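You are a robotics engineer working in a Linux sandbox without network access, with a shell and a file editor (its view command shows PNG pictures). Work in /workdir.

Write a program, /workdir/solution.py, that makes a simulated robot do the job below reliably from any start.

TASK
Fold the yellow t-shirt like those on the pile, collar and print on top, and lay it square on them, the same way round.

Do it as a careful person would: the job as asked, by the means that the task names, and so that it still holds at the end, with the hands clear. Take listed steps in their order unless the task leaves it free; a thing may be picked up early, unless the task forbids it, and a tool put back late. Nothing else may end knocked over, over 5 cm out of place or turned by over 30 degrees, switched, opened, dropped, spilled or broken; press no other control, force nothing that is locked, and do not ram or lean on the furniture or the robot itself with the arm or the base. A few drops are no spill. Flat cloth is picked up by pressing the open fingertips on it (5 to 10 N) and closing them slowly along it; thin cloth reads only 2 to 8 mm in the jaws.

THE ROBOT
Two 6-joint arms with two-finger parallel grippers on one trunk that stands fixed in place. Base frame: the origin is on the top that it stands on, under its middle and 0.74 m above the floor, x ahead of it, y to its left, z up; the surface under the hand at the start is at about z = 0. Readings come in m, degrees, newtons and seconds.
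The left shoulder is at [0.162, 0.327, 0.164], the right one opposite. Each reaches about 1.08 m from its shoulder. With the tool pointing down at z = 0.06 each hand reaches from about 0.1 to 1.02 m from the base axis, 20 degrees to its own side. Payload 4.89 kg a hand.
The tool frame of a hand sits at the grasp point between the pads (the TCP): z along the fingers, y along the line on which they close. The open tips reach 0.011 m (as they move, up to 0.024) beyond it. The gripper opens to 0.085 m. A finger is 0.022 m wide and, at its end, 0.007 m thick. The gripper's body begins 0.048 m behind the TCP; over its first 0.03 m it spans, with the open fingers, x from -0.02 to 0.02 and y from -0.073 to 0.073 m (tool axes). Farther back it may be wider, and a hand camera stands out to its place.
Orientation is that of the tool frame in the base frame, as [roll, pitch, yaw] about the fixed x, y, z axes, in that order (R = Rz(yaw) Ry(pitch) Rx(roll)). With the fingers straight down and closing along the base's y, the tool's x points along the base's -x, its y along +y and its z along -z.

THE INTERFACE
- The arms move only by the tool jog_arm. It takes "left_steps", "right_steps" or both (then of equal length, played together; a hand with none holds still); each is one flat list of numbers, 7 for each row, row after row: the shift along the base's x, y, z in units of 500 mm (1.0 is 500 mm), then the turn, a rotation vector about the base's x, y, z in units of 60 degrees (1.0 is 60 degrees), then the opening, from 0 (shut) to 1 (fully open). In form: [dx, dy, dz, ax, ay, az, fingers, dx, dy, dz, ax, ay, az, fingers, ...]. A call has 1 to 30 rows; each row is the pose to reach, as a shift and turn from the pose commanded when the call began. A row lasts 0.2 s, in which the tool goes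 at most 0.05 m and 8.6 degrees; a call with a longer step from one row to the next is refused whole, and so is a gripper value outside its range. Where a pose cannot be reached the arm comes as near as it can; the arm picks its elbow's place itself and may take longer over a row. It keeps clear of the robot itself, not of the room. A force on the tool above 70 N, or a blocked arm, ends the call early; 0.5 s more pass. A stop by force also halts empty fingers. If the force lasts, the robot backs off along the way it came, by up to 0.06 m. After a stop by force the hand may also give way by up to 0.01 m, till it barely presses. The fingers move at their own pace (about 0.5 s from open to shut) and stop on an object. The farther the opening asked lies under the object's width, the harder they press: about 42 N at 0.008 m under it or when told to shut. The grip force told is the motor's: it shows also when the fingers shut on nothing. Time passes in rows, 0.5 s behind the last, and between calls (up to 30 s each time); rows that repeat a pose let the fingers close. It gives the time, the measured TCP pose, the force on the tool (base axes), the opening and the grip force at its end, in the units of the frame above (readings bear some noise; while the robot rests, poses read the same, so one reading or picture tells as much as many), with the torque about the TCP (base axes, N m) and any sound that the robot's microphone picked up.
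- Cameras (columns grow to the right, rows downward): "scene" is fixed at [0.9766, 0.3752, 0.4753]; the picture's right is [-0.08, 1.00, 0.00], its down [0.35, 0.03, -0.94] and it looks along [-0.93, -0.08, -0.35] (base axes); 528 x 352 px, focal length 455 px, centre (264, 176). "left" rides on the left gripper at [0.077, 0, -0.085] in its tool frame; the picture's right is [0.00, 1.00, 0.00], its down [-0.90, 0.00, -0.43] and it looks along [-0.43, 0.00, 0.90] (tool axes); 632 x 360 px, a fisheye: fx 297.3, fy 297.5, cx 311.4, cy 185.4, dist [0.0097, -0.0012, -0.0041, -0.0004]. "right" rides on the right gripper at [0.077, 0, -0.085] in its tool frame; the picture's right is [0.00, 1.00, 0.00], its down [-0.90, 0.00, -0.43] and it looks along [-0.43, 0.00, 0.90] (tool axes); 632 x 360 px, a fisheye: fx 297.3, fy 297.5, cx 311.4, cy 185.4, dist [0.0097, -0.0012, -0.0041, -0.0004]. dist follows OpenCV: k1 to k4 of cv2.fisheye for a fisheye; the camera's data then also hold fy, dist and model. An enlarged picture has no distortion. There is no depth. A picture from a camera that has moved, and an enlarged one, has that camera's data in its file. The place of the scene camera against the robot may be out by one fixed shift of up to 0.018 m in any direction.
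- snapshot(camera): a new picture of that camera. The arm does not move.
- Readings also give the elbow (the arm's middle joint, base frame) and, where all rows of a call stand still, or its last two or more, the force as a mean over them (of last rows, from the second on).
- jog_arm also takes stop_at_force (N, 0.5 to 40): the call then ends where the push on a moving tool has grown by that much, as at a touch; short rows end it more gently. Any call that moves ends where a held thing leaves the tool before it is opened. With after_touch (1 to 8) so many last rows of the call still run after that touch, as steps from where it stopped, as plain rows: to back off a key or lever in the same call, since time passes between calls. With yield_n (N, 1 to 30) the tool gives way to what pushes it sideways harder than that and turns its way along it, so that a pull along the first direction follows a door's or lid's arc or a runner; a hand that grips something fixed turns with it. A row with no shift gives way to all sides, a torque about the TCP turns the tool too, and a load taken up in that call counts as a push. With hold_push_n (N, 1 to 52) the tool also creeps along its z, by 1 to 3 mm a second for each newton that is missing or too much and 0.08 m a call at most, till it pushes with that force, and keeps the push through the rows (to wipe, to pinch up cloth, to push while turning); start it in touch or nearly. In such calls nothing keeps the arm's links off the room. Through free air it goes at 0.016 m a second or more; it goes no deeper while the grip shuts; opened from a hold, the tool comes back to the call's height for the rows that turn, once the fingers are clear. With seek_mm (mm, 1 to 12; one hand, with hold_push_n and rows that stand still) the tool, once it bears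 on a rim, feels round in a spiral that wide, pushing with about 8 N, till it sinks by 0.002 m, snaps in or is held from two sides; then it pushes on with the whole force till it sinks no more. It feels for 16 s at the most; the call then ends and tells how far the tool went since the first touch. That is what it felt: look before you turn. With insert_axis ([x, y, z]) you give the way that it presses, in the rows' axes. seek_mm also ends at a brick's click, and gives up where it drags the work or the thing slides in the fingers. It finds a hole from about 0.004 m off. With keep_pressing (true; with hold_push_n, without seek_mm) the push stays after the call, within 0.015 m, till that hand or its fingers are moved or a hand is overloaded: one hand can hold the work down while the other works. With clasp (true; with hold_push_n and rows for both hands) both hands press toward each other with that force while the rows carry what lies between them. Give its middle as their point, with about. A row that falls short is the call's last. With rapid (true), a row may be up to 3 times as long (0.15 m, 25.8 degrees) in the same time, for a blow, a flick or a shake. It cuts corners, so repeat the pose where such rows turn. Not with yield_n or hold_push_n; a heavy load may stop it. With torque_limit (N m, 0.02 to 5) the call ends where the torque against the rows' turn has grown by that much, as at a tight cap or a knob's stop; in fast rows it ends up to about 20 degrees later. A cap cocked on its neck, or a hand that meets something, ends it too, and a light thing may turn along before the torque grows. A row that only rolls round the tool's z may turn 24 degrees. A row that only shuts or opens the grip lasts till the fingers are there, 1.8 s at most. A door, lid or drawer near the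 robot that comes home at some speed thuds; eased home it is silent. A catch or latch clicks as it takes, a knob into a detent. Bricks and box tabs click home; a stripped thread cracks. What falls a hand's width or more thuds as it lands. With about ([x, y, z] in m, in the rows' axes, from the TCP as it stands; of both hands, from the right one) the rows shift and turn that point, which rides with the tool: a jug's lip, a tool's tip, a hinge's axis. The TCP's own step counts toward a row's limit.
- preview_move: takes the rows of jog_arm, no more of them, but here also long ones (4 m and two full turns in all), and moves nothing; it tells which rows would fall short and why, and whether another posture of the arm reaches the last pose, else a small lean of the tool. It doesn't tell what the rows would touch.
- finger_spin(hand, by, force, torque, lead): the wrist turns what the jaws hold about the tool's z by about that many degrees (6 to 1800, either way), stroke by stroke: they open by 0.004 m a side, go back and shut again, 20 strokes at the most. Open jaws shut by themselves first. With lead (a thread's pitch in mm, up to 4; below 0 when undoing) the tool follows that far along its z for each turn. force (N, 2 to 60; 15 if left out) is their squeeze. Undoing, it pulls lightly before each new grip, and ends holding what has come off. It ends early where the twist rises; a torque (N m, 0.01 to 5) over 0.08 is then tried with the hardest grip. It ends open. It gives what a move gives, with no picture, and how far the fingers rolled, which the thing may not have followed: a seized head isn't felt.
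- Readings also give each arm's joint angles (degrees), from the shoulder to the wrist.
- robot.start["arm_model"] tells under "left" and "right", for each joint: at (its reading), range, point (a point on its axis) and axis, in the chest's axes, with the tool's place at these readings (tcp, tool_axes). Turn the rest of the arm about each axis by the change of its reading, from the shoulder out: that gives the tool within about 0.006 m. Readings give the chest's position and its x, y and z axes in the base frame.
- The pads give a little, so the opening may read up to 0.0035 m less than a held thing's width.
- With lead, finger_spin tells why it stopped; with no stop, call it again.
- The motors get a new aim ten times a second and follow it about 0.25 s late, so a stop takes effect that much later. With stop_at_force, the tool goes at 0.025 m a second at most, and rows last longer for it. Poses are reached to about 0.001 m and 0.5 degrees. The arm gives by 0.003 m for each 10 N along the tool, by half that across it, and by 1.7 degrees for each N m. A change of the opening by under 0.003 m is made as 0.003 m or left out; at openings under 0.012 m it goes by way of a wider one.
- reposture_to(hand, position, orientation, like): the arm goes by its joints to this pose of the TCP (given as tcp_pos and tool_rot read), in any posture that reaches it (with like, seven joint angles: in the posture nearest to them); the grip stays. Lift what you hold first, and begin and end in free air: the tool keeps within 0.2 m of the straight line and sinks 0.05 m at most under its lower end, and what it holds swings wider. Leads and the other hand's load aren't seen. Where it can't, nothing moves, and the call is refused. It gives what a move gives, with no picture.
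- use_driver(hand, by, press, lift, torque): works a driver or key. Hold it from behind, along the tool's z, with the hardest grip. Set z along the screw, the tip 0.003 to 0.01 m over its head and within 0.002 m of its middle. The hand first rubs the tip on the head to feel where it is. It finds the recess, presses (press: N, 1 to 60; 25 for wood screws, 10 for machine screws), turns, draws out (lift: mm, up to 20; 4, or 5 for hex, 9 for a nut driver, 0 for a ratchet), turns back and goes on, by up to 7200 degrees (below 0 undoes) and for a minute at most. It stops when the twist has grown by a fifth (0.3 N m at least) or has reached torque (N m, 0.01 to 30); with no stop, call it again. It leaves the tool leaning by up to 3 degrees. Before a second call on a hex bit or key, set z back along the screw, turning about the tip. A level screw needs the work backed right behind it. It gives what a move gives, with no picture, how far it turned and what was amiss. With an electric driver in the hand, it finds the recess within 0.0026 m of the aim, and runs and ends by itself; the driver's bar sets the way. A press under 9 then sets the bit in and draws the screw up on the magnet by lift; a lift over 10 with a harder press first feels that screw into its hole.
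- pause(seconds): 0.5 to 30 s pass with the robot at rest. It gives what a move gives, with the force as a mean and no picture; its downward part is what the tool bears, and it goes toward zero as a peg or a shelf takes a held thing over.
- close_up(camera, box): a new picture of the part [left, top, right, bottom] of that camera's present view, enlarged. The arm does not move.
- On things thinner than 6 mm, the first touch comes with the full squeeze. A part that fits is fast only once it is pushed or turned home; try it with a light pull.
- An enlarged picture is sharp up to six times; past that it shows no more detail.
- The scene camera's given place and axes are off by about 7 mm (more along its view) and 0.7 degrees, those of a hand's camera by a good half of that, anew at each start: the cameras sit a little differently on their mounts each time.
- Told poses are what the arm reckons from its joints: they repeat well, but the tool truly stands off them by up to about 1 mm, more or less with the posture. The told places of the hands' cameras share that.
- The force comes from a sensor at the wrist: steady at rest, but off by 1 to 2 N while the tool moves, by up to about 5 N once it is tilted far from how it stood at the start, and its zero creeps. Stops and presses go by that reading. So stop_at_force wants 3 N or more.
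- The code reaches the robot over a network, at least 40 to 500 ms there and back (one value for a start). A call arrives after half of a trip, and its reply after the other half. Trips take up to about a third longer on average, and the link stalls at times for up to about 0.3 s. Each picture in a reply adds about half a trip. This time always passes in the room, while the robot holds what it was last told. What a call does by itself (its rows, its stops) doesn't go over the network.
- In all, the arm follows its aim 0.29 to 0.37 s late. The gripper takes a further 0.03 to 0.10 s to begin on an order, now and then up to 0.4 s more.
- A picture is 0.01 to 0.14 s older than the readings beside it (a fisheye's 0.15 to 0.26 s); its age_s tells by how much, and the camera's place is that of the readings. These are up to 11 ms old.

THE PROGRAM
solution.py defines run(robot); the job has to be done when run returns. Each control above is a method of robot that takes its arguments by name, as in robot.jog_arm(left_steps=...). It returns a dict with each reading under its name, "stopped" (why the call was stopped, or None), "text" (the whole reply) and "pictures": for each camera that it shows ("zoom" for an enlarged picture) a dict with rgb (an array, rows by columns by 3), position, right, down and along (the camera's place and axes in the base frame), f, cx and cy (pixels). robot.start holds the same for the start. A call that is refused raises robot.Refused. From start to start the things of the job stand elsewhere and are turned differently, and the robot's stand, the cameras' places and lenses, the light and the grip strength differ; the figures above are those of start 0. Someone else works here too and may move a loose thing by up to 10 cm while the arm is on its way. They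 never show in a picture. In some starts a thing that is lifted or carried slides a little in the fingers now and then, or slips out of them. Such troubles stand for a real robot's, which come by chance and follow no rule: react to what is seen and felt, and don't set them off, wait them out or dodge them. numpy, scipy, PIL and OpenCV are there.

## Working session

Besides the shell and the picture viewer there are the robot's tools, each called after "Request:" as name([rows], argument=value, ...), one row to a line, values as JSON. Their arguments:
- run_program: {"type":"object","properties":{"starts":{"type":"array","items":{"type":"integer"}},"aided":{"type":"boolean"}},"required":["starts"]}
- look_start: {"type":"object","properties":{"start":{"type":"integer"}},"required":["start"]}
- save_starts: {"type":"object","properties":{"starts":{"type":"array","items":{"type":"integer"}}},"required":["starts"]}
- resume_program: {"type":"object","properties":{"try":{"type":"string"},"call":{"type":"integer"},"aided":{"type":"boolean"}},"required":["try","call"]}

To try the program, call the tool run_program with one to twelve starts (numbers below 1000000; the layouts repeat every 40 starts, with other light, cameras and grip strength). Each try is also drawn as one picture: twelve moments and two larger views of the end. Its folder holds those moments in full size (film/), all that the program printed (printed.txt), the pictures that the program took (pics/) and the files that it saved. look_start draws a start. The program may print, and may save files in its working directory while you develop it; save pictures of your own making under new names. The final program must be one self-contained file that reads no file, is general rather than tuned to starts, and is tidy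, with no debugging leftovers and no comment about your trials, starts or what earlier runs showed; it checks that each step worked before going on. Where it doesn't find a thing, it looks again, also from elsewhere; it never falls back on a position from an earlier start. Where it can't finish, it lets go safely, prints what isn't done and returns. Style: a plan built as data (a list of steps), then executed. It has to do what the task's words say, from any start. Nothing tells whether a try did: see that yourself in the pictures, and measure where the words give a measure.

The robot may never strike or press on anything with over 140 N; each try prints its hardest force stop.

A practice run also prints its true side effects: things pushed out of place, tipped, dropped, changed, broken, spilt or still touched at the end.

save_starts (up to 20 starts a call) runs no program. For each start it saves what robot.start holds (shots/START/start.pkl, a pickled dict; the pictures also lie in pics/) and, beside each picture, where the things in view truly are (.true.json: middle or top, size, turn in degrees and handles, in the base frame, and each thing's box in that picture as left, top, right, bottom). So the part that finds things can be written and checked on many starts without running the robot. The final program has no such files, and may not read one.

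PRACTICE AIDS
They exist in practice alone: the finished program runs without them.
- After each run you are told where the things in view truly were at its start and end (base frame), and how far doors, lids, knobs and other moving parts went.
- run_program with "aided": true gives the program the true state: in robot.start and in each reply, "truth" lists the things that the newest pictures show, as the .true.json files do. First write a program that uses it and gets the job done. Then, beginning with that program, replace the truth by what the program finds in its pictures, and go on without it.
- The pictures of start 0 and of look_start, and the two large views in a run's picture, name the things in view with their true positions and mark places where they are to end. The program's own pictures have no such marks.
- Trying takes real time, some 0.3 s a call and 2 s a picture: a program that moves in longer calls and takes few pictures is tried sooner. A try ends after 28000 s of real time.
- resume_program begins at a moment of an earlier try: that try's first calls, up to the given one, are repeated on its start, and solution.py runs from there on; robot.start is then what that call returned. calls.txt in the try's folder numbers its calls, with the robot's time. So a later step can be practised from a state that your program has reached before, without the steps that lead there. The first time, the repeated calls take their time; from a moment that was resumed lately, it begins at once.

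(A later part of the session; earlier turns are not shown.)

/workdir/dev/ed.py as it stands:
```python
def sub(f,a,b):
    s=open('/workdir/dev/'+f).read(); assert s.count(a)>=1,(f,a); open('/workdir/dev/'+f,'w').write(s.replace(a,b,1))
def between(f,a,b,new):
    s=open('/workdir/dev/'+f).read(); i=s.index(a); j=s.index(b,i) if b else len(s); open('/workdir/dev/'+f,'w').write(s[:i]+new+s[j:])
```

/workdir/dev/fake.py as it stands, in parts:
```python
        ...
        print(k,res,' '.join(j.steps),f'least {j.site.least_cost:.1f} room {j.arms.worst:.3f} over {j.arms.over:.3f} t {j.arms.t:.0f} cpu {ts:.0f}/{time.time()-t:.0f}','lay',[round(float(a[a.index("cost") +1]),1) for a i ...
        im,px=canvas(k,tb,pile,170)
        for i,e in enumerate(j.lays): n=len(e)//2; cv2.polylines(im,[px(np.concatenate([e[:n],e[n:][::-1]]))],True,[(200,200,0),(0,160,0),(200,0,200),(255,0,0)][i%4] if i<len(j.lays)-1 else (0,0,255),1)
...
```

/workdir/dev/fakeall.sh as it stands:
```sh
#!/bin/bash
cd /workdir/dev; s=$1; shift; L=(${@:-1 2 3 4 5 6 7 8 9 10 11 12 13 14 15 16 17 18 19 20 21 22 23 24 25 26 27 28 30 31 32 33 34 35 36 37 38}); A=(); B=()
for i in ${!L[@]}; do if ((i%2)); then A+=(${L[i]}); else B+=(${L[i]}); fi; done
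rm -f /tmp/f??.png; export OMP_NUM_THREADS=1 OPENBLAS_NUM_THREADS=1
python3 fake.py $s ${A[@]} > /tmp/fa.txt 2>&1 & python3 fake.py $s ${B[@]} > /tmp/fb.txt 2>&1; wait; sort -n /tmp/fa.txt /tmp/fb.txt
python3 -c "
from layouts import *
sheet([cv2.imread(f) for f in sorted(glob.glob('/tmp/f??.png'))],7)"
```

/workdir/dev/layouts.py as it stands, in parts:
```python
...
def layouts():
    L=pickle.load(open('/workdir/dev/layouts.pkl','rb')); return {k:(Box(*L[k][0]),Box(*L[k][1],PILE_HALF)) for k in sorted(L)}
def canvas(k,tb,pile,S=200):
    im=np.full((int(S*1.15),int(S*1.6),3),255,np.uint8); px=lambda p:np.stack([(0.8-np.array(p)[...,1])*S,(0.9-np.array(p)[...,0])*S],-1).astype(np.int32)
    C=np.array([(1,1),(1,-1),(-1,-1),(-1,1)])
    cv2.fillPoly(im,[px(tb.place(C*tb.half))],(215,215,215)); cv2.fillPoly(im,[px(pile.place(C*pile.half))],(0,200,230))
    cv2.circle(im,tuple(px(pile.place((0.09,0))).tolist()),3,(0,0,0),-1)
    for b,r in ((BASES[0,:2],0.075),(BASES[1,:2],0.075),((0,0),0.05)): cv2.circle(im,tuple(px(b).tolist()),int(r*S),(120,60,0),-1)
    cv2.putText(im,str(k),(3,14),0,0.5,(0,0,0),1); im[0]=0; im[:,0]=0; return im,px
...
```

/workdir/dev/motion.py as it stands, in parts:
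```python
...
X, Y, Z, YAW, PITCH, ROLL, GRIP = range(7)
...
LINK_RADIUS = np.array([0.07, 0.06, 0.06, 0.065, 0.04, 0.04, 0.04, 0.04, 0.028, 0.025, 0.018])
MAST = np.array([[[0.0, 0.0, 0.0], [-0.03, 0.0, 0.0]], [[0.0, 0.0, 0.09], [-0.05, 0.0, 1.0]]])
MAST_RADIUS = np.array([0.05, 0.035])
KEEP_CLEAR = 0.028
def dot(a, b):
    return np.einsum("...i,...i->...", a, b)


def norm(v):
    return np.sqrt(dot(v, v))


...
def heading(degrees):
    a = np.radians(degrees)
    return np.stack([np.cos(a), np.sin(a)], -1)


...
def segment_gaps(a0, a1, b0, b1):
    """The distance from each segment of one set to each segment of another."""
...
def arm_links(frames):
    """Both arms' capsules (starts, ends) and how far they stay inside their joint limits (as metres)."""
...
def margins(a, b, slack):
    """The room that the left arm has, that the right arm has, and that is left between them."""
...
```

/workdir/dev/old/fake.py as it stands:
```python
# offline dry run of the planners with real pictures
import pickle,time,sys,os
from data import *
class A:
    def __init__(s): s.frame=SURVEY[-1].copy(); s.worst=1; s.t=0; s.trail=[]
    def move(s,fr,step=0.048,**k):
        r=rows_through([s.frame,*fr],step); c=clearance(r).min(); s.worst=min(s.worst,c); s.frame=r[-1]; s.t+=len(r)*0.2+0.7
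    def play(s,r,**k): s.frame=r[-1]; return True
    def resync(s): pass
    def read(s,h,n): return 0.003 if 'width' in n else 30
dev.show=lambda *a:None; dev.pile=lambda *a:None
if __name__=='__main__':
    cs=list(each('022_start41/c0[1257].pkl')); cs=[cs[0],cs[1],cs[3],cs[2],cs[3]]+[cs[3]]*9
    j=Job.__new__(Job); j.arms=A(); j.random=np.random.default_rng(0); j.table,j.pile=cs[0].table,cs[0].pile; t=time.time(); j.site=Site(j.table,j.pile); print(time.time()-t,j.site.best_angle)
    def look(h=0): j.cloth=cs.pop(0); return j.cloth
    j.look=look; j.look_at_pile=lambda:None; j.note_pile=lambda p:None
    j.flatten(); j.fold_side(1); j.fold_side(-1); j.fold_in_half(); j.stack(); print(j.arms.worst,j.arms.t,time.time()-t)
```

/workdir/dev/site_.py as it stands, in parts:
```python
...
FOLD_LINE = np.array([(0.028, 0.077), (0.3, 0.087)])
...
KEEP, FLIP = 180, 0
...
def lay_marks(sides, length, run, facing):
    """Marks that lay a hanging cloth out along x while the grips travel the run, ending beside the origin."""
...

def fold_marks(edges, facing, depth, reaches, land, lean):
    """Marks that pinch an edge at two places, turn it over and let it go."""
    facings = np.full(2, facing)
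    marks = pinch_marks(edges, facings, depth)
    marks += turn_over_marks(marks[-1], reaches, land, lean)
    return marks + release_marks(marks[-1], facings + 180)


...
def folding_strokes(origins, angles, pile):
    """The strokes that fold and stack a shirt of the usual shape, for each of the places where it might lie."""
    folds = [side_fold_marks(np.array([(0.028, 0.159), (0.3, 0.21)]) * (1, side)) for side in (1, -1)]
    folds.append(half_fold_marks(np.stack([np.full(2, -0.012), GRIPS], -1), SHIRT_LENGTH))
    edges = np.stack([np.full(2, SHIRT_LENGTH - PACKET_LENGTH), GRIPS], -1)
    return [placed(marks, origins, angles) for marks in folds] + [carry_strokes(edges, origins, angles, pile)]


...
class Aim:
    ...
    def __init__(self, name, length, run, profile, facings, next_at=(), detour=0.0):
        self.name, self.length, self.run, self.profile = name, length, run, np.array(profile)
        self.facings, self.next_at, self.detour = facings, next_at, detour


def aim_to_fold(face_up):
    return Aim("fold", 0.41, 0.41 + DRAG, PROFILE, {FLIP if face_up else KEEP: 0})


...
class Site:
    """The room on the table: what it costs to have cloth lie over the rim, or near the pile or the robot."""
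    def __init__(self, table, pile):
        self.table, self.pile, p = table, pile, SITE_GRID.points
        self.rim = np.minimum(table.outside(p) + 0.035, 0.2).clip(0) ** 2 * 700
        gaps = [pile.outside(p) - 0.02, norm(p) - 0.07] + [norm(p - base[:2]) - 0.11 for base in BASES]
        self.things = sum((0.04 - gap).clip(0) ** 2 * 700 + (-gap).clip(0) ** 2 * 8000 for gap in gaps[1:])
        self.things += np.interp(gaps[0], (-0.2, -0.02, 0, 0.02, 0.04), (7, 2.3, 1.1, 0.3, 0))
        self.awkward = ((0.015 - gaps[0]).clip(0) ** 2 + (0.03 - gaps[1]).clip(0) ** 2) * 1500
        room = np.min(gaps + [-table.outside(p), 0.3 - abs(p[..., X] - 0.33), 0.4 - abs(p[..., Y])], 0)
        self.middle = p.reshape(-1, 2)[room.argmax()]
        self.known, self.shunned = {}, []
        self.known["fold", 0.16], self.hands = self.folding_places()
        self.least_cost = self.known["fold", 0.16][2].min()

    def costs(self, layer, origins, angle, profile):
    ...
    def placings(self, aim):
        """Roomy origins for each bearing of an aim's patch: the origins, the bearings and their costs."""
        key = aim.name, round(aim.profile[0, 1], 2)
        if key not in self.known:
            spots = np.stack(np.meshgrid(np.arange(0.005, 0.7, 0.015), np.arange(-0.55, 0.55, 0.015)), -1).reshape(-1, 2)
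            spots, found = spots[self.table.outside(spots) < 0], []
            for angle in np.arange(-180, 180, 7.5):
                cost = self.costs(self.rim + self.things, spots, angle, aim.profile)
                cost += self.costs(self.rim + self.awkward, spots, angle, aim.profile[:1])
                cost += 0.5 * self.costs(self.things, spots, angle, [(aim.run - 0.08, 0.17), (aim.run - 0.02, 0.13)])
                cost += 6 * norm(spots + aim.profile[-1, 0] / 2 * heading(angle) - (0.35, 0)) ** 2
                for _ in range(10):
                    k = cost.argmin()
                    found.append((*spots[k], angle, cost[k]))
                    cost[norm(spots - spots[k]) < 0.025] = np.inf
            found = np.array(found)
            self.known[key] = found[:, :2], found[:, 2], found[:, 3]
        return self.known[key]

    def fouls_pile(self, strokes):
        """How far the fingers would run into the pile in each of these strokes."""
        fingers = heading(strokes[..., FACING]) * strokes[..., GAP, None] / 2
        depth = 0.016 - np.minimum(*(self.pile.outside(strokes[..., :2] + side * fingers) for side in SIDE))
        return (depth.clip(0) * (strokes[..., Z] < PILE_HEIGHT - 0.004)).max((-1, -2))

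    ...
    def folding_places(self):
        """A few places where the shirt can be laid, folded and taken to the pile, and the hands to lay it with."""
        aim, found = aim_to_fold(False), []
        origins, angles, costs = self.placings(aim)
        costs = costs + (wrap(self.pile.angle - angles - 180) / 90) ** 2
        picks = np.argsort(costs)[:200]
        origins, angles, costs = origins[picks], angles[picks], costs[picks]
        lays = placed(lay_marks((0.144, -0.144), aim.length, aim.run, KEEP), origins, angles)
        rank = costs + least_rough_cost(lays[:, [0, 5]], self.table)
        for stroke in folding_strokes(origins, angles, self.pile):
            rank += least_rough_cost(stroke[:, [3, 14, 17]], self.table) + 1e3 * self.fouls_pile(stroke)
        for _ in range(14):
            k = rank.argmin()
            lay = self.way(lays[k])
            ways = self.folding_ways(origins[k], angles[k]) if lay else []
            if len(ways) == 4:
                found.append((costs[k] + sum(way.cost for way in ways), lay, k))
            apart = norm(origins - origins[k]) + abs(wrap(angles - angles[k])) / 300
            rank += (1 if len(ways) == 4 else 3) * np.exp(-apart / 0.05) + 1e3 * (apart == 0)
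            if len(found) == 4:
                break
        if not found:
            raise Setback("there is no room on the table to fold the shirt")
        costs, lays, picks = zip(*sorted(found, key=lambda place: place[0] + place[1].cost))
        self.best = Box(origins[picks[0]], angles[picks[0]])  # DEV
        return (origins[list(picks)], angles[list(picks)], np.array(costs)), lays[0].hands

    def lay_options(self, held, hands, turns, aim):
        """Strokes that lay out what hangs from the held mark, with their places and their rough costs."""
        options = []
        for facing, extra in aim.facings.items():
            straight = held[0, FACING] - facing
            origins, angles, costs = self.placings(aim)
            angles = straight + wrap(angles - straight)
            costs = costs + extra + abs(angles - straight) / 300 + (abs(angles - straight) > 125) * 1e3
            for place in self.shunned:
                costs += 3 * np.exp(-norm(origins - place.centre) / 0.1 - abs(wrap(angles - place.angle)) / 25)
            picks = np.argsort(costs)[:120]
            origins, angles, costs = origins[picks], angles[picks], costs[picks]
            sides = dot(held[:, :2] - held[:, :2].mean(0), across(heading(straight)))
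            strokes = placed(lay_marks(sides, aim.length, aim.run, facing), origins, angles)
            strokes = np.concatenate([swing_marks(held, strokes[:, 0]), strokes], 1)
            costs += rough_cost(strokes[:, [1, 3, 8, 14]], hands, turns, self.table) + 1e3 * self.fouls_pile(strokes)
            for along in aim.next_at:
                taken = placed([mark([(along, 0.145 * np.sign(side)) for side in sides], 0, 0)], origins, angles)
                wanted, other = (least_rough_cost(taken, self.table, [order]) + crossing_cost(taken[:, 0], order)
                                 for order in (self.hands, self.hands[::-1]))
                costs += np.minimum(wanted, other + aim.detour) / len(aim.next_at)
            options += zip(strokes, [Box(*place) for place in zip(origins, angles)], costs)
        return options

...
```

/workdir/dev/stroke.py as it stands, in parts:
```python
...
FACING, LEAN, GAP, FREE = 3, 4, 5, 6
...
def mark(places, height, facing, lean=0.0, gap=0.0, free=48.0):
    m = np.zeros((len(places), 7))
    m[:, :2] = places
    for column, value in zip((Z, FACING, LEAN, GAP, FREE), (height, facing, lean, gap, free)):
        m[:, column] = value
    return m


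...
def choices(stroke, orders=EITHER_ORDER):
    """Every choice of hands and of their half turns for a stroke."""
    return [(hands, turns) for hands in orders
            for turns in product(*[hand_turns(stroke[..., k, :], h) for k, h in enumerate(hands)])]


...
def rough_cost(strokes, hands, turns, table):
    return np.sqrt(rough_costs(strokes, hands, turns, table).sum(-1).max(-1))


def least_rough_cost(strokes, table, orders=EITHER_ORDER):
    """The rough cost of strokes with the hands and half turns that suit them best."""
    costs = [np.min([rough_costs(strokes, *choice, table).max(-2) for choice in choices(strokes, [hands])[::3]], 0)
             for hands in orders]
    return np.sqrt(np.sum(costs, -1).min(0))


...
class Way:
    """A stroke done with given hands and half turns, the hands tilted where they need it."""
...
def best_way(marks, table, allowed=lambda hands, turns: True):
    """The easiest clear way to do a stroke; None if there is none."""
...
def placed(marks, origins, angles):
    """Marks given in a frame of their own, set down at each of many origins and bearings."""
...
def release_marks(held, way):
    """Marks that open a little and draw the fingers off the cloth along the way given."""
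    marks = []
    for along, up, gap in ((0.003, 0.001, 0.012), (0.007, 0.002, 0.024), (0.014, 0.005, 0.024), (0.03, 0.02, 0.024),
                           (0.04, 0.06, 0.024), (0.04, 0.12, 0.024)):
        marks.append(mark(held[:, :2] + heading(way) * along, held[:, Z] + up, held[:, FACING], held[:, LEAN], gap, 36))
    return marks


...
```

```bash
cd /workdir/dev; cat > t32.py <<'E'
from layouts import *
import sys
L=layouts(); tb,pile=L[2]; a=float(sys.argv[1])
xs=np.arange(0.14,0.231,0.015); ys=np.arange(0.26,0.139,-0.02)
print('angle',a,'columns y',ys)
for x in xs[::-1]:
    row=[]
    for y in ys:
        st=folding_strokes(np.array([(x,y)]),np.array([a]),pile); w=[best_way(s[0],tb) for s in st[1:3]]
        row.append('/'.join('  - ' if v is None else f'{v.cost:3.1f}'+'LR'[v.hands[0]] for v in w)+f'({least_rough_cost(st[2][:,[3,14,17]],tb)[0]:3.1f})')
    print(f'{x:.3f}',' '.join(row),flush=True)
E
export OMP_NUM_THREADS=1; python3 t32.py -75 > /tmp/a.txt & python3 t32.py -65 > /tmp/b.txt; wait; cat /tmp/a.txt /tmp/b.txt
```

```text
angle -75.0 columns y [0.26 0.24 0.22 0.2  0.18 0.16 0.14]
0.230 0.2L/  - (0.6) 0.1L/  - (0.5) 0.1L/1.7R(0.7) 0.1L/0.6R(1.2) 0.0L/0.8R(0.8) 0.2L/1.3R(0.5) 1.1L/1.8R(0.7)
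0.215 0.2L/  - (0.6) 0.2L/  - (0.6) 0.1L/2.1L(0.8) 0.1L/1.1R(1.0) 0.1L/0.7R(1.1) 0.5L/1.1R(0.5)   - /1.6R(0.6)
0.200 0.3L/  - (1.1) 0.1L/  - (0.6) 0.1L/2.1L(0.7) 0.1L/1.8R(0.8) 0.2L/0.5R(1.0) 0.9L/0.9R(0.5)   - /1.5R(0.5)
0.185 0.5L/  - (1.9) 0.2L/  - (1.0) 0.1L/2.2L(0.6) 0.1L/2.0L(0.7) 0.3L/0.9R(1.5) 1.1L/0.8R(0.5)   - /1.3R(1.0)
0.170 1.4L/  - (2.8) 0.3L/  - (1.8) 0.1L/2.4L(0.8) 0.2L/2.3L(0.9) 0.4L/1.6R(1.8) 1.4L/0.8R(0.6)   - /1.3R(1.6)
0.155   - /  - (4.2) 0.4L/  - (2.8) 0.2L/2.4L(1.5) 0.3L/2.1L(1.9) 0.4L/2.2L(1.5) 1.8L/1.1R(1.0)   - /1.5R(1.6)
0.140   - /  - (4.9) 0.9L/3.2L(3.0) 0.7L/2.4L(1.5) 1.1L/2.0L(1.6) 0.8L/1.9L(1.2)   - /1.4R(1.5)   - /2.0R(2.5)
angle -65.0 columns y [0.26 0.24 0.22 0.2  0.18 0.16 0.14]
0.230 0.1L/  - (1.0) 0.0L/2.2L(1.2) 0.1L/1.0R(1.4) 0.1L/0.8R(1.1) 0.4L/1.2R(0.7) 1.1L/1.5R(0.9)   - /1.9R(1.1)
0.215 0.1L/  - (1.0) 0.1L/1.9L(1.0) 0.1L/2.1L(1.2) 0.1L/0.9R(1.1) 0.8L/0.9R(0.6)   - /1.3R(0.7)   - /1.7R(0.8)
0.200 0.2L/  - (1.7) 0.1L/2.0L(1.1) 0.0L/2.5L(1.0) 0.3L/1.5R(0.9) 1.2L/0.7R(0.5)   - /1.0R(0.6)   - /1.6R(0.6)
0.185 0.3L/  - (2.5) 0.1L/2.7L(1.7) 0.1L/2.5L(0.8) 0.5L/2.3L(0.7)   - /0.9R(0.5)   - /0.8R(0.5)   - /1.4R(0.5)
0.170 0.2L/3.1L(3.3) 0.2L/2.3L(1.4) 0.3L/2.0L(0.6) 0.8L/2.5L(0.6)   - /1.0R(0.6)   - /0.7R(0.5)   - /1.2R(0.5)
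0.155 0.3L/3.2L(2.8) 0.2L/2.5L(1.0) 0.4L/2.1L(0.5) 0.9L/2.3L(0.6)   - /2.4L(0.6)   - /0.7R(0.5)   - /1.0R(0.5)
0.140 0.3L/3.2L(2.4) 0.3L/2.6L(0.7) 0.4L/2.2L(0.5) 1.1L/2.2L(0.7)   - /2.2L(0.6)   - /0.9R(0.5)   - /1.3R(0.5)
```

```bash
cd /workdir/dev; cat > t33.py <<'E'
from layouts import *
import sys
L=layouts(); tb,pile=L[2]
for o,a in (((0.2,0.24),-75),((0.17,0.22),-75)):
    st=folding_strokes(np.array([o]),np.array([a]),pile)[2][0]
    opts=sorted((rough_cost(st,*c,tb),c) for c in choices(st)); print(o,[(round(float(r),1),c[0],tuple(map(int,c[1]))) for r,c in opts])
    for r,c in opts[:2]:
        w=Way(st,*c,tb); print(c[0],w.cost,w.room)
        m=margins(*arm_links(w.frames)); print((m.T*1000).round().astype(int)); print(w.frames[:,:,PITCH].T.round().astype(int)); print(w.frames[:,:,ROLL].T.round().astype(int))
E
python3 t33.py
```

```text
(0.2, 0.24) [(1.3, (0, 1), (-180, 0)), (2.5, (0, 1), (-180, 180)), (3.6, (0, 1), (0, 0)), (3.6, (0, 1), (0, 180)), (4.8, (1, 0), (0, -180)), (4.8, (1, 0), (0, 0)), (5.5, (1, 0), (180, -180)), (5.5, (1, 0), (180, 0))]
(0, 1) 104.54806831038664 -0.011896846878052286
[[ 17  15  -5 -12  -7  -3   1   4   7   7  51  57  57  44  38  45  32  28  32  34  38  56  58  67]
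 [ 48  41  40  31  32  33  33  33  33  33  58  73  89 103 116 124  89  47  49  50  53  66 106 121]
 [ 37  18  14  14  14  14  14  14  14  14  19  16  16  19  15  17  15  17  15  15  15  14  12  10]]
[[-27 -24 -24 -24 -24 -24 -24 -24 -24 -24 -19 -14 -12 -13 -13 -15 -22 -22 -22 -22 -22 -18 -18 -17]
 [-27 -24 -22 -22 -22 -22 -22 -22 -22 -22 -29 -32 -33 -33 -32 -30 -26 -27 -27 -27 -27 -30 -29 -28]]
[[-36   0   0   0   0   0   0   0   0   0 -11 -13  -9  -5  -4  -5   1   3   3   3   3   3   6   6]
 [  1   0   0   0   0   0   0   0   0   0   2   2  -2  -5  -7 -14 -13  -6  -6  -6  -6  -6  -6  -6]]
(0, 1) 103.83891679500728 -0.011896846878052286
[[ 15  15  -5 -12  -7  -3   1   4   7   7  30  44  66  64  51  47  54  39  41  44  48  56  74  83]
 [ 41  27  22  20  22  23  25  26  28  28  41  51  46  37  27  14  19  22  21  20  18  21  16  15]
 [ 15  28  25  25  26  26  26  26  26  26  37  33  20  20  18  21  18  23  23  22  20  17   8  11]]
[[-30 -24 -24 -24 -24 -24 -24 -24 -24 -24 -25 -17 -11  -9 -10 -12 -15 -20 -20 -20 -20 -18 -14 -16]
 [ 19   2   0   0   0   0   0   0   0   0   3  11  12  14  12  11   9   4   4   4   4   1   4   8]]
[[-35   0   0   0   0   0   0   0   0   0 -10 -14  -6   0   0   1   0   0   0   0   0  -1  -3  -2]
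 [-13   0   0   0   0   0   0   0   0   0   0  -2   0   4   4   3   8   6   6   6   6   6   6   6]]
(0.17, 0.22) [(1.5, (0, 1), (-180, 0)), (2.8, (0, 1), (-180, 180)), (3.1, (1, 0), (0, -180)), (4.0, (1, 0), (0, 0)), (5.5, (1, 0), (180, -180)), (5.8, (1, 0), (180, 0)), (6.2, (0, 1), (0, 0)), (6.3, (0, 1), (0, 180))]
(0, 1) 3.0234560065759135 0.010969886302948002
[[ 23  37  17  12  14  15  16  16  18  18  17  37  35  31  29  37  47  42  40  42  47  28  25  27]
 [ 54  38  35  31  32  33  33  33  33  33  48  68  89 106 122 127  86  45  46  47  50  65 107 111]
 [ 24  19  14  14  15  16  15  14  14  14  25  15  15  16  15  19  13  13  12  12  11  14  13  14]]
[[-17 -24 -24 -24 -24 -24 -24 -23 -23 -23 -29 -11 -10 -10  -8 -10 -12 -14 -14 -14 -14 -19 -22 -22]
 [-32 -24 -22 -22 -22 -22 -22 -22 -22 -22 -21 -34 -34 -35 -36 -36 -31 -31 -31 -31 -31 -31 -28 -28]]
[[-36   0   0   0   0   0   0   0   0   0   1 -14  -6  -2  -3  -3  -3  -2  -1   0   0   6   6   6]
 [  5   0   0   0   0   0   0   0   0   0   1   0  -3  -3  -3  -9 -13  -6  -6  -6  -6  -6  -6  -6]]
(0, 1) 2.384110394829008 0.009184278666973102
[[12 37 17 12 14 15 15 14 16 16 20 46 45 38 27 35 15 43 45 48 53 36 55 56]
 [52 33 26 23 25 27 29 30 31 31 47 39 43 34 23 18 27 17 16 15 13 22 25 25]
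 [32 25 25 25 25 26 24 22 20 20 33 29 17 20 19 26 21 16 15 15 14 21 18 18]]
[[-36 -24 -24 -24 -24 -24 -23 -22 -21 -21 -20  -9  -8  -8  -9 -12 -20 -15 -15 -15 -15 -19 -17 -17]
 [  2   0   0   0   0   0   0   0   0   0   8  19  14  15  14  14   2   4   4   4   4   3   3   3]]
[[-23   0   0   0   0   0   0   0   0   0  -7 -13  -4   0   0  -3   1  -3  -3  -3  -3   5   5   5]
 [  0   0   0   0   0   0   0   0   0   0   0  -1   1   2  -1   2   4   2   2   2   2   6   6   6]]
```

```bash
cd /workdir/dev; python3 - <<'E'
from ed import *
sub('site_.py','''                cost += self.costs(self.rim + self.awkward, spots, angle, aim.profile[:1])
''','''                for along in aim.gripped:
                    cost += self.costs(self.rim + self.awkward, spots, angle, [(along, np.interp(along, *aim.profile.T))]) / (1 + (along > 0))
''')
sub('site_.py','''        self.facings, self.next_at, self.detour = facings, next_at, detour
''','''        self.facings, self.next_at, self.detour = facings, next_at, detour
        self.gripped = {0.0, *(next_at or FOLD_LINE[1:, X])}
''')
sub('site_.py','''        rank = costs + least_rough_cost(lays[:, [0, 5]], self.table)
''','''        rank = costs + least_rough_cost(lays[:, [0, 5]], self.table) + 1e3 * self.fouls_pile(lays)
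''')
E
cat > t14.py <<'E'
from layouts import *
import sys,time
import site_
L=layouts()
for k in map(int,sys.argv[1:]):
    tb,pile=L[k]
    class S(Site):
        def way(s,st,**k):
            w=Site.way(s,st,**k)
            if len(st)==12: print('\n   lay',st[5,:,:2].mean(0),w and round(float(w.cost),1),end=' ')
            return w
        def folding_ways(s,o,a):
            st=folding_strokes(o[None],np.array([a]),s.pile); w=[s.way(x[0]) for x in st]
            print('   ',o,a,[x and (round(float(x.cost),1),x.hands) for x in w],end='')
            return list(takewhile(bool,w))
    t=time.time()
    try:
        s=S(tb,pile); print('\n',k,'hands',s.hands,np.c_[s.known['fold',0.16]],time.time()-t)
    except Setback as e: print(k,e,'pile',pile.centre,pile.angle)
E
export OMP_NUM_THREADS=1; python3 t14.py 2 22 > /tmp/a.txt & python3 t14.py 23 30 > /tmp/b.txt; wait; cat /tmp/a.txt /tmp/b.txt
```

```text
   lay [0.371 0.398] 1.9     [0.38 0.41] -127.5 [(0.2, (0, 1)), (0.7, (0, 1)), (0.7, (0, 1)), None]
   lay [0.161 0.171] None 
   lay [0.159 0.231] 2.2     [0.155 0.245] -75.0 [None, (0.7, (0, 1)), None, (1.0, (1, 0))]
   lay [ 0.074 -0.283] None 
   lay [0.163 0.157] None 
   lay [ 0.061 -0.254] None 
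   lay [-0.009 -0.244] None 
   lay [0.174 0.201] None 
   lay [0.179 0.152] None 
   lay [0.194 0.173] None 
   lay [-0.008 -0.272] None 
   lay [0.399 0.369] 0.7     [0.41 0.38] -135.0 [(0.1, (0, 1)), None, (0.7, (0, 1)), None]
   lay [0.161 0.201] None 
   lay [0.166 0.166] None 2 there is no room on the table to fold the shirt pile [0.425 0.148] 143.32632915152072

   lay [ 0.108 -0.107] 0.3     [ 0.095 -0.1  ] -30.0 [(0.0, (1, 0)), (2.3, (0, 1)), (0.6, (1, 0)), (0.1, (1, 0))]
   lay [ 0.14 -0.13] 1.9     [ 0.125 -0.13 ] 0.0 [(0.0, (0, 1)), (1.5, (0, 1)), (2.0, (1, 0)), (0.1, (1, 0))]
   lay [ 0.094 -0.121] 0.8     [ 0.08  -0.115] -22.5 [(0.0, (1, 0)), (1.4, (0, 1)), None, (0.1, (1, 0))]
   lay [ 0.138 -0.107] 0.8     [ 0.125 -0.1  ] -30.0 [(0.0, (1, 0)), (1.3, (1, 0)), (0.4, (1, 0)), (0.1, (1, 0))]
   lay [ 0.109 -0.149] 1.4     [ 0.095 -0.145] -15.0 [(0.0, (1, 0)), None, None, (0.1, (1, 0))]
   lay [ 0.124 -0.091] 0.6     [ 0.11  -0.085] -22.5 [(0.0, (0, 1)), (1.3, (1, 0)), (0.6, (1, 0)), (0.1, (1, 0))]
 22 hands (0, 1) [[  0.095  -0.1   -30.      3.853]
 [  0.125  -0.1   -30.      3.361]
 [  0.11   -0.085 -22.5     4.442]
 [  0.125  -0.13    0.      7.688]] 32.6729793548584

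   lay [0.189 0.186] 2.2     [0.185 0.2  ] -75.0 [(0.0, (0, 1)), (0.1, (0, 1)), (1.9, (0, 1)), (1.2, (1, 0))]
   lay [0.161 0.216] 2.1     [0.155 0.23 ] -67.5 [(0.1, (0, 1)), (0.1, (0, 1)), (2.3, (0, 1)), (1.2, (1, 0))]
   lay [0.191 0.201] 1.5     [0.185 0.215] -67.5 [(0.1, (0, 1)), (0.1, (0, 1)), (1.7, (0, 1)), (1.2, (1, 0))]
   lay [0.161 0.186] None 
   lay [0.204 0.216] 2.2     [0.2  0.23] -75.0 [(0.1, (0, 1)), (0.1, (0, 1)), None, (1.2, (1, 0))]
   lay [0.193 0.157] 1.2     [0.185 0.17 ] -60.0 [(0.1, (0, 1)), None, (0.7, (1, 0)), (1.2, (1, 0))]
   lay [0.174 0.216] 2.0     [0.17 0.23] -75.0 [(0.1, (0, 1)), (0.2, (0, 1)), (2.6, (0, 1)), (1.3, (1, 0))]
 23 hands (1, 0) [[  0.185   0.215 -67.5     6.803]
 [  0.185   0.2   -75.      6.485]
 [  0.155   0.23  -67.5     6.908]
 [  0.17    0.23  -75.      7.634]] 43.83239722251892

   lay [0.174 0.201] 2.6     [0.17  0.215] -75.0 [(0.1, (0, 1)), (0.1, (0, 1)), (2.2, (0, 1)), (1.1, (1, 0))]
   lay [0.176 0.156] None 
   lay [0.202 0.23 ] 3.3     [0.2   0.245] -82.5 [(0.1, (0, 1)), None, None, (1.2, (1, 0))]
   lay [0.161 0.186] None 
   lay [0.174 0.231] 2.4     [0.17  0.245] -75.0 [(0.1, (0, 1)), (0.3, (0, 1)), None, (1.2, (1, 0))]
   lay [0.386 0.398] None 
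   lay [0.429 0.384] None 
   lay [ 0.104 -0.253] None 
   lay [0.237 0.187] None 
   lay [0.357 0.412] 2.1     [0.365 0.425] -120.0 [(0.1, (0, 1)), None, (0.3, (0, 1)), (4.6, (0, 1))]
   lay [ 0.103 -0.267] None 
   lay [0.224 0.158] 1.3     [0.215 0.17 ] -52.5 [None, (0.6, (0, 1)), (1.2, (1, 0)), (1.0, (1, 0))]
   lay [0.217 0.26 ] 4.9     [0.215 0.275] -82.5 [None, None, None, (1.1, (1, 0))]
   lay [ 0.091 -0.224] None 
 30 hands (1, 0) [[  0.17    0.215 -75.      6.776]] 61.04490303993225
```

```bash
cd /workdir/dev; python3 - <<'E'
from ed import *
sub('site_.py','''def fold_marks(edges''','''def lay_strokes(sides, aim, facing, origins, angles):
    """Strokes that lay a hanging cloth out at each of many places; the hands swerve where they pass the mast."""
    strokes, left = placed(lay_marks(sides, aim.length, aim.run, facing), origins, angles), heading(angles + 90)
    beside = dot(origins, left)
    swerve = np.sign(beside) * (max(sides) + 0.095 - abs(beside)).clip(0, 0.04)
    passing = abs(dot(strokes[:, :4, :, :2], heading(angles)[:, None, None])) < 0.13
    strokes[:, :4, :, :2] += passing[..., None] * (swerve[:, None] * left)[:, None, None]
    return strokes


def fold_marks(edges''')
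sub('site_.py','placed(lay_marks((0.144, -0.144), aim.length, aim.run, KEEP), origins, angles)','lay_strokes((0.144, -0.144), aim, KEEP, origins, angles)')
sub('site_.py','''            strokes = placed(lay_marks(sides, aim.length, aim.run, facing), origins, angles)
''','''            strokes = lay_strokes(sides, aim, facing, origins, angles)
''')
sub('site_.py','norm(p) - 0.07]','norm(p) - 0.06]')
sub('site_.py','(0.03 - gaps[1])','(0.04 - gaps[1])')
E
export OMP_NUM_THREADS=1; python3 t14.py 2 22 > /tmp/a.txt & python3 t14.py 23 30 > /tmp/b.txt; wait; cat /tmp/a.txt /tmp/b.txt
```

```text
   lay [0.159 0.216] 1.7     [0.155 0.23 ] -75.0 [(0.1, (0, 1)), (0.3, (0, 1)), (2.6, (0, 1)), (1.0, (1, 0))]
   lay [0.371 0.398] 1.5     [0.38 0.41] -127.5 [(0.2, (0, 1)), (0.7, (0, 1)), (0.7, (0, 1)), None]
   lay [0.161 0.171] None 
   lay [ 0.103 -0.267] None 
   lay [ 0.074 -0.268] None 
   lay [0.163 0.157] None 
   lay [-0.009 -0.244] None 
   lay [ 0.061 -0.254] None 
   lay [-0.008 -0.257] None 
   lay [0.179 0.152] None 
   lay [0.342 0.397] None 
   lay [0.194 0.173] None 
   lay [0.146 0.201] 2.3     [0.14  0.215] -67.5 [None, (0.4, (0, 1)), (1.9, (0, 1)), (0.9, (1, 0))]
   lay [0.191 0.201] None 
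 2 hands (1, 0) [[  0.155   0.23  -75.      8.226]] 29.548551321029663

   lay [ 0.108 -0.107] 0.3     [ 0.095 -0.1  ] -30.0 [(0.0, (1, 0)), (2.3, (0, 1)), (0.6, (1, 0)), (0.1, (1, 0))]
   lay [ 0.14 -0.13] 1.9     [ 0.125 -0.13 ] 0.0 [(0.0, (0, 1)), (1.5, (0, 1)), (2.0, (1, 0)), (0.1, (1, 0))]
   lay [ 0.094 -0.121] 0.8     [ 0.08  -0.115] -22.5 [(0.0, (1, 0)), (1.4, (0, 1)), None, (0.1, (1, 0))]
   lay [ 0.138 -0.107] 0.8     [ 0.125 -0.1  ] -30.0 [(0.0, (1, 0)), (1.3, (1, 0)), (0.4, (1, 0)), (0.1, (1, 0))]
   lay [ 0.109 -0.149] 1.4     [ 0.095 -0.145] -15.0 [(0.0, (1, 0)), None, None, (0.1, (1, 0))]
   lay [ 0.124 -0.091] 0.6     [ 0.11  -0.085] -22.5 [(0.0, (0, 1)), (1.3, (1, 0)), (0.6, (1, 0)), (0.1, (1, 0))]
 22 hands (0, 1) [[  0.095  -0.1   -30.      3.853]
 [  0.125  -0.1   -30.      3.361]
 [  0.11   -0.085 -22.5     4.442]
 [  0.125  -0.13    0.      7.688]] 33.51115441322327

   lay [0.174 0.186] 1.4     [0.17 0.2 ] -75.0 [(0.0, (0, 1)), (0.2, (0, 1)), (2.3, (0, 1)), (1.4, (1, 0))]
   lay [0.161 0.216] 1.6     [0.155 0.23 ] -67.5 [(0.1, (0, 1)), (0.1, (0, 1)), (2.3, (0, 1)), (1.2, (1, 0))]
   lay [0.204 0.201] 2.0     [0.2   0.215] -75.0 [(0.1, (0, 1)), (0.1, (0, 1)), (2.0, (0, 1)), (1.2, (1, 0))]
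   lay [0.131 0.231] 2.9     [0.125 0.245] -67.5 [(0.1, (0, 1)), (0.3, (0, 1)), (3.0, (0, 1)), (1.4, (1, 0))]
 23 hands (1, 0) [[  0.17    0.2   -75.      6.702]
 [  0.155   0.23  -67.5     6.88 ]
 [  0.2     0.215 -75.      7.05 ]
 [  0.125   0.245 -67.5     7.355]] 29.464704275131226

   lay [0.174 0.201] 1.6     [0.17  0.215] -75.0 [(0.1, (0, 1)), (0.1, (0, 1)), (2.2, (0, 1)), (1.1, (1, 0))]
   lay [0.204 0.201] None 
   lay [0.161 0.156] None 
   lay [0.401 0.413] 0.9     [0.41  0.425] -127.5 [(0.1, (0, 1)), None, (0.2, (0, 1)), (3.1, (0, 1))]
   lay [0.174 0.171] None 
   lay [ 0.131 -0.236] 0.9     [ 0.125 -0.25 ] 67.5 [(0.2, (1, 0)), (0.1, (1, 0)), (1.0, (0, 1)), (1.3, (1, 0))]
   lay [0.187 0.215] 2.7     [0.185 0.23 ] -82.5 [(0.1, (0, 1)), (1.4, (0, 1)), None, (1.3, (1, 0))]
   lay [ 0.117 -0.237] 1.5     [ 0.11 -0.25] 60.0 [(0.1, (1, 0)), (0.1, (1, 0)), None, (1.4, (1, 0))]
   lay [0.161 0.186] 1.6     [0.155 0.2  ] -67.5 [None, (0.6, (0, 1)), (2.2, (0, 1)), (1.0, (1, 0))]
   lay [0.159 0.231] 3.1     [0.155 0.245] -75.0 [(0.1, (0, 1)), (0.7, (0, 1)), None, (1.3, (1, 0))]
   lay [0.357 0.412] 1.6     [0.365 0.425] -120.0 [(0.1, (0, 1)), None, (0.3, (0, 1)), (4.6, (0, 1))]
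   lay [ 0.089 -0.238] None 
   lay [0.429 0.384] None 
   lay [0.237 0.187] None 
 30 hands (1, 0) [[  0.17    0.215 -75.      6.662]
 [  0.125  -0.25   67.5    10.807]] 64.66542291641235
```

```bash
cd /workdir/dev; cat > t33.py <<'E'
from layouts import *
import sys
L=layouts(); tb,pile=L[2]
def parts(frames):
    a,b,slack=arm_links(frames)
    def least(g,r,o): g=(g-r[:,None]-o)-KEEP_CLEAR; return g.min((-1,-2)),g.reshape(*g.shape[:-2],-1).argmin(-1)
    own=least(segment_gaps(a[...,6:,:],b[...,6:,:],a[...,:3,:],b[...,:3,:]),LINK_RADIUS[6:],LINK_RADIUS[:3])
    mast=least(segment_gaps(a[...,2:,:],b[...,2:,:],*MAST),LINK_RADIUS[2:],MAST_RADIUS)
    other=least(segment_gaps(a[...,0,:,:],b[...,0,:,:],a[...,1,:,:],b[...,1,:,:]),LINK_RADIUS,LINK_RADIUS)
    I=lambda v:(v.T*1000).round().clip(-99,99).astype(int)
    print(' slack',I(slack),'\n own',I(own[0]),'\n mast',I(mast[0]),mast[1].T//2+2,'\n other',I(other[0]))
for o,a in (((0.155,0.185),-67.5),((0.2,0.215),-82.5),((0.1,-0.28),67.5)):
    st=lay_strokes((0.144,-0.144),aim_to_fold(False),KEEP,np.array([o]),np.array([a]))[0]
    opts=sorted((rough_cost(st,*c,tb),c) for c in choices(st)); print(o,a,[(round(float(r),1),c[0],tuple(map(int,c[1]))) for r,c in opts])
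    for r,c in opts[:1]:
        w=Way(st,*c,tb); print(c[0],w.cost,w.room); parts(w.frames)
E
python3 t33.py
```

```text
(0.155, 0.185) -67.5 [(1.2, (0, 1), (-180, 0)), (1.2, (0, 1), (0, 0)), (2.5, (0, 1), (0, 180)), (2.5, (0, 1), (-180, 180)), (4.4, (1, 0), (0, -180)), (4.4, (1, 0), (0, 0)), (5.5, (1, 0), (180, -180)), (5.5, (1, 0), (180, 0))]
(0, 1) 104.26108809307493 -0.006026286244392394
 slack [[16 81 74 37 43 55 54 54 52 66 60 42]
 [27 18 89 99 99 95 95 93 91 63 75 99]] 
 own [[99 99 99 99 99 99 99 99 99 75 87 99]
 [99 99 99 99 99 99 99 99 99 99 99 99]] 
 mast [[99 99 99 99 99 99 99 99 99 99 99 99]
 [99 99 41  9  4 17 17 14 17 18 29 13]] [[ 3  3  3  3  2  3  3  3  3  2  2  2]
 [ 3  2  9 10 10  8  8  8  8  8  8  6]] 
 other [99 99 55 20 15 21 20 22 14 14 -3  0]
(0.2, 0.215) -82.5 [(3.2, (1, 0), (0, -180)), (3.2, (1, 0), (0, 0)), (3.2, (1, 0), (180, -180)), (3.2, (1, 0), (180, 0)), (7.4, (0, 1), (0, 0)), (7.4, (0, 1), (-180, 0)), (8.0, (0, 1), (0, 180)), (8.0, (0, 1), (-180, 180))]
(1, 0) 2.2507313326358442 0.013431087255477894
 slack [[15 97 77 68 33 17 16 18 14 49 72 59]
 [77 73 99 99 99 99 99 99 99 93 71 56]] 
 own [[99 99 99 99 31 17 15 17 14 46 84 88]
 [99 99 99 99 99 99 99 99 99 99 99 99]] 
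 mast [[53 71 32 21 25 50 50 49 56 62 15 13]
 [99 99 99 69 31 23 22 21 20 17 17 19]] [[3 6 6 6 8 8 8 8 8 8 6 6]
 [3 2 3 3 3 3 3 3 3 3 3 3]] 
 other [24 48 62 75 95 99 99 99 99 99 99 99]
(0.1, -0.28) 67.5 [(2.6, (1, 0), (0, -180)), (2.8, (1, 0), (0, -360)), (2.8, (1, 0), (-180, -180)), (2.9, (1, 0), (-180, -360)), (4.4, (0, 1), (-360, 0)), (4.4, (0, 1), (-180, 0)), (5.4, (0, 1), (-360, -180)), (5.4, (0, 1), (-180, -180))]
(1, 0) 1.9316748689232597 0.01018272948265075
 slack [[99 93 99 99 99 99 99 99 99 99 99 99]
 [16 99 51 40 27 15 16 16 17 24 48 40]] 
 own [[99 99 99 99 99 99 99 99 99 99 99 99]
 [99 99 99 49 26 15 15 15 17 24 46 79]] 
 mast [[99 99 97 36 16 15 14 15 12 12 11 11]
 [66 44 28 51 63 93 92 93 99 99 99 99]] [[3 2 3 3 3 3 3 3 3 3 3 3]
 [3 6 7 8 8 8 8 8 8 8 8 8]] 
 other [23 30 57 84 74 54 51 50 43 31 29 41]
```

```bash
cd /workdir/dev; python3 - <<'E'
from ed import *
sub('stroke.py','''        marks.append(mark(held[:, :2] + heading(way) * along, held[:, Z] + up, held[:, FACING], held[:, LEAN], gap, 36))
''','''        places, free = held[:, :2] + heading(way) * along, 36 if up < 0.05 else 48
        marks.append(mark(places, held[:, Z] + up, held[:, FACING], held[:, LEAN], gap, free))
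''')
sub('fake.py','canvas(k,tb,pile,170)','canvas(k,tb,pile,170 if len(sys.argv)>8 else 380)')
sub('fakeall.sh','f??.png\'))],7)','f??.png\'))],7 if ${#L[@]}>12 else 3)')
E
time bash fakeall.sh 5 2 23 30 19 21 22
```

```text
2 ok unr-135 ope-75 unt112 tur-38 folF-75 fol-75 least 8.3 room 0.000 over 0.158 t 203 cpu 28/66 lay [7.8, 8.9, 6.8, 2.2, 14.8, 12.3] fold [0.1, 0.2, 2.4, 1.1]
19 ok unr142 ope45 unt135 fol-15 least 2.3 room -0.008 over 0.115 t 138 cpu 22/44 lay [1.3, 1.2, 0.8, 3.3] fold [0.1, 0.3, 0.3, 1.0]
21 ok unr-112 ope15 unt-135 fol-8 least 1.8 room 0.005 over 0.131 t 141 cpu 17/36 lay [1.9, 1.4, 1.3, 5.1] fold [0.1, 0.0, 0.6, 0.3]
22 ok unr-22 unrF172 opeF-22 untF-22 folF-22 least 3.4 room 0.006 over 0.045 t 166 cpu 28/54 lay [6.0, 5.1, 2.2, 2.4, 5.1] fold [0.0, 0.6, 0.3, 0.1]
23 ok unrF112 ope-82 unt-120 turF-112 fol-75 least 6.3 room -0.014 over 0.138 t 172 cpu 29/61 lay [7.8, 7.1, 4.9, 2.2, 11.8] fold [0.0, 0.1, 1.9, 1.2]
30 ok unr112 unr-45 unr-45 unrF-45 unr-120 ope120 tur158 fol-75 least 6.8 room 0.003 over 0.111 t 233 cpu 49/109 lay [7.7, 6.0, 8.6, 7.2, 8.0, 8.1, 1.4, 11.4] fold [0.1, 0.1, 1.7, 1.1]
real	3m32.300s
user	5m46.617s
sys	0m13.457s
```

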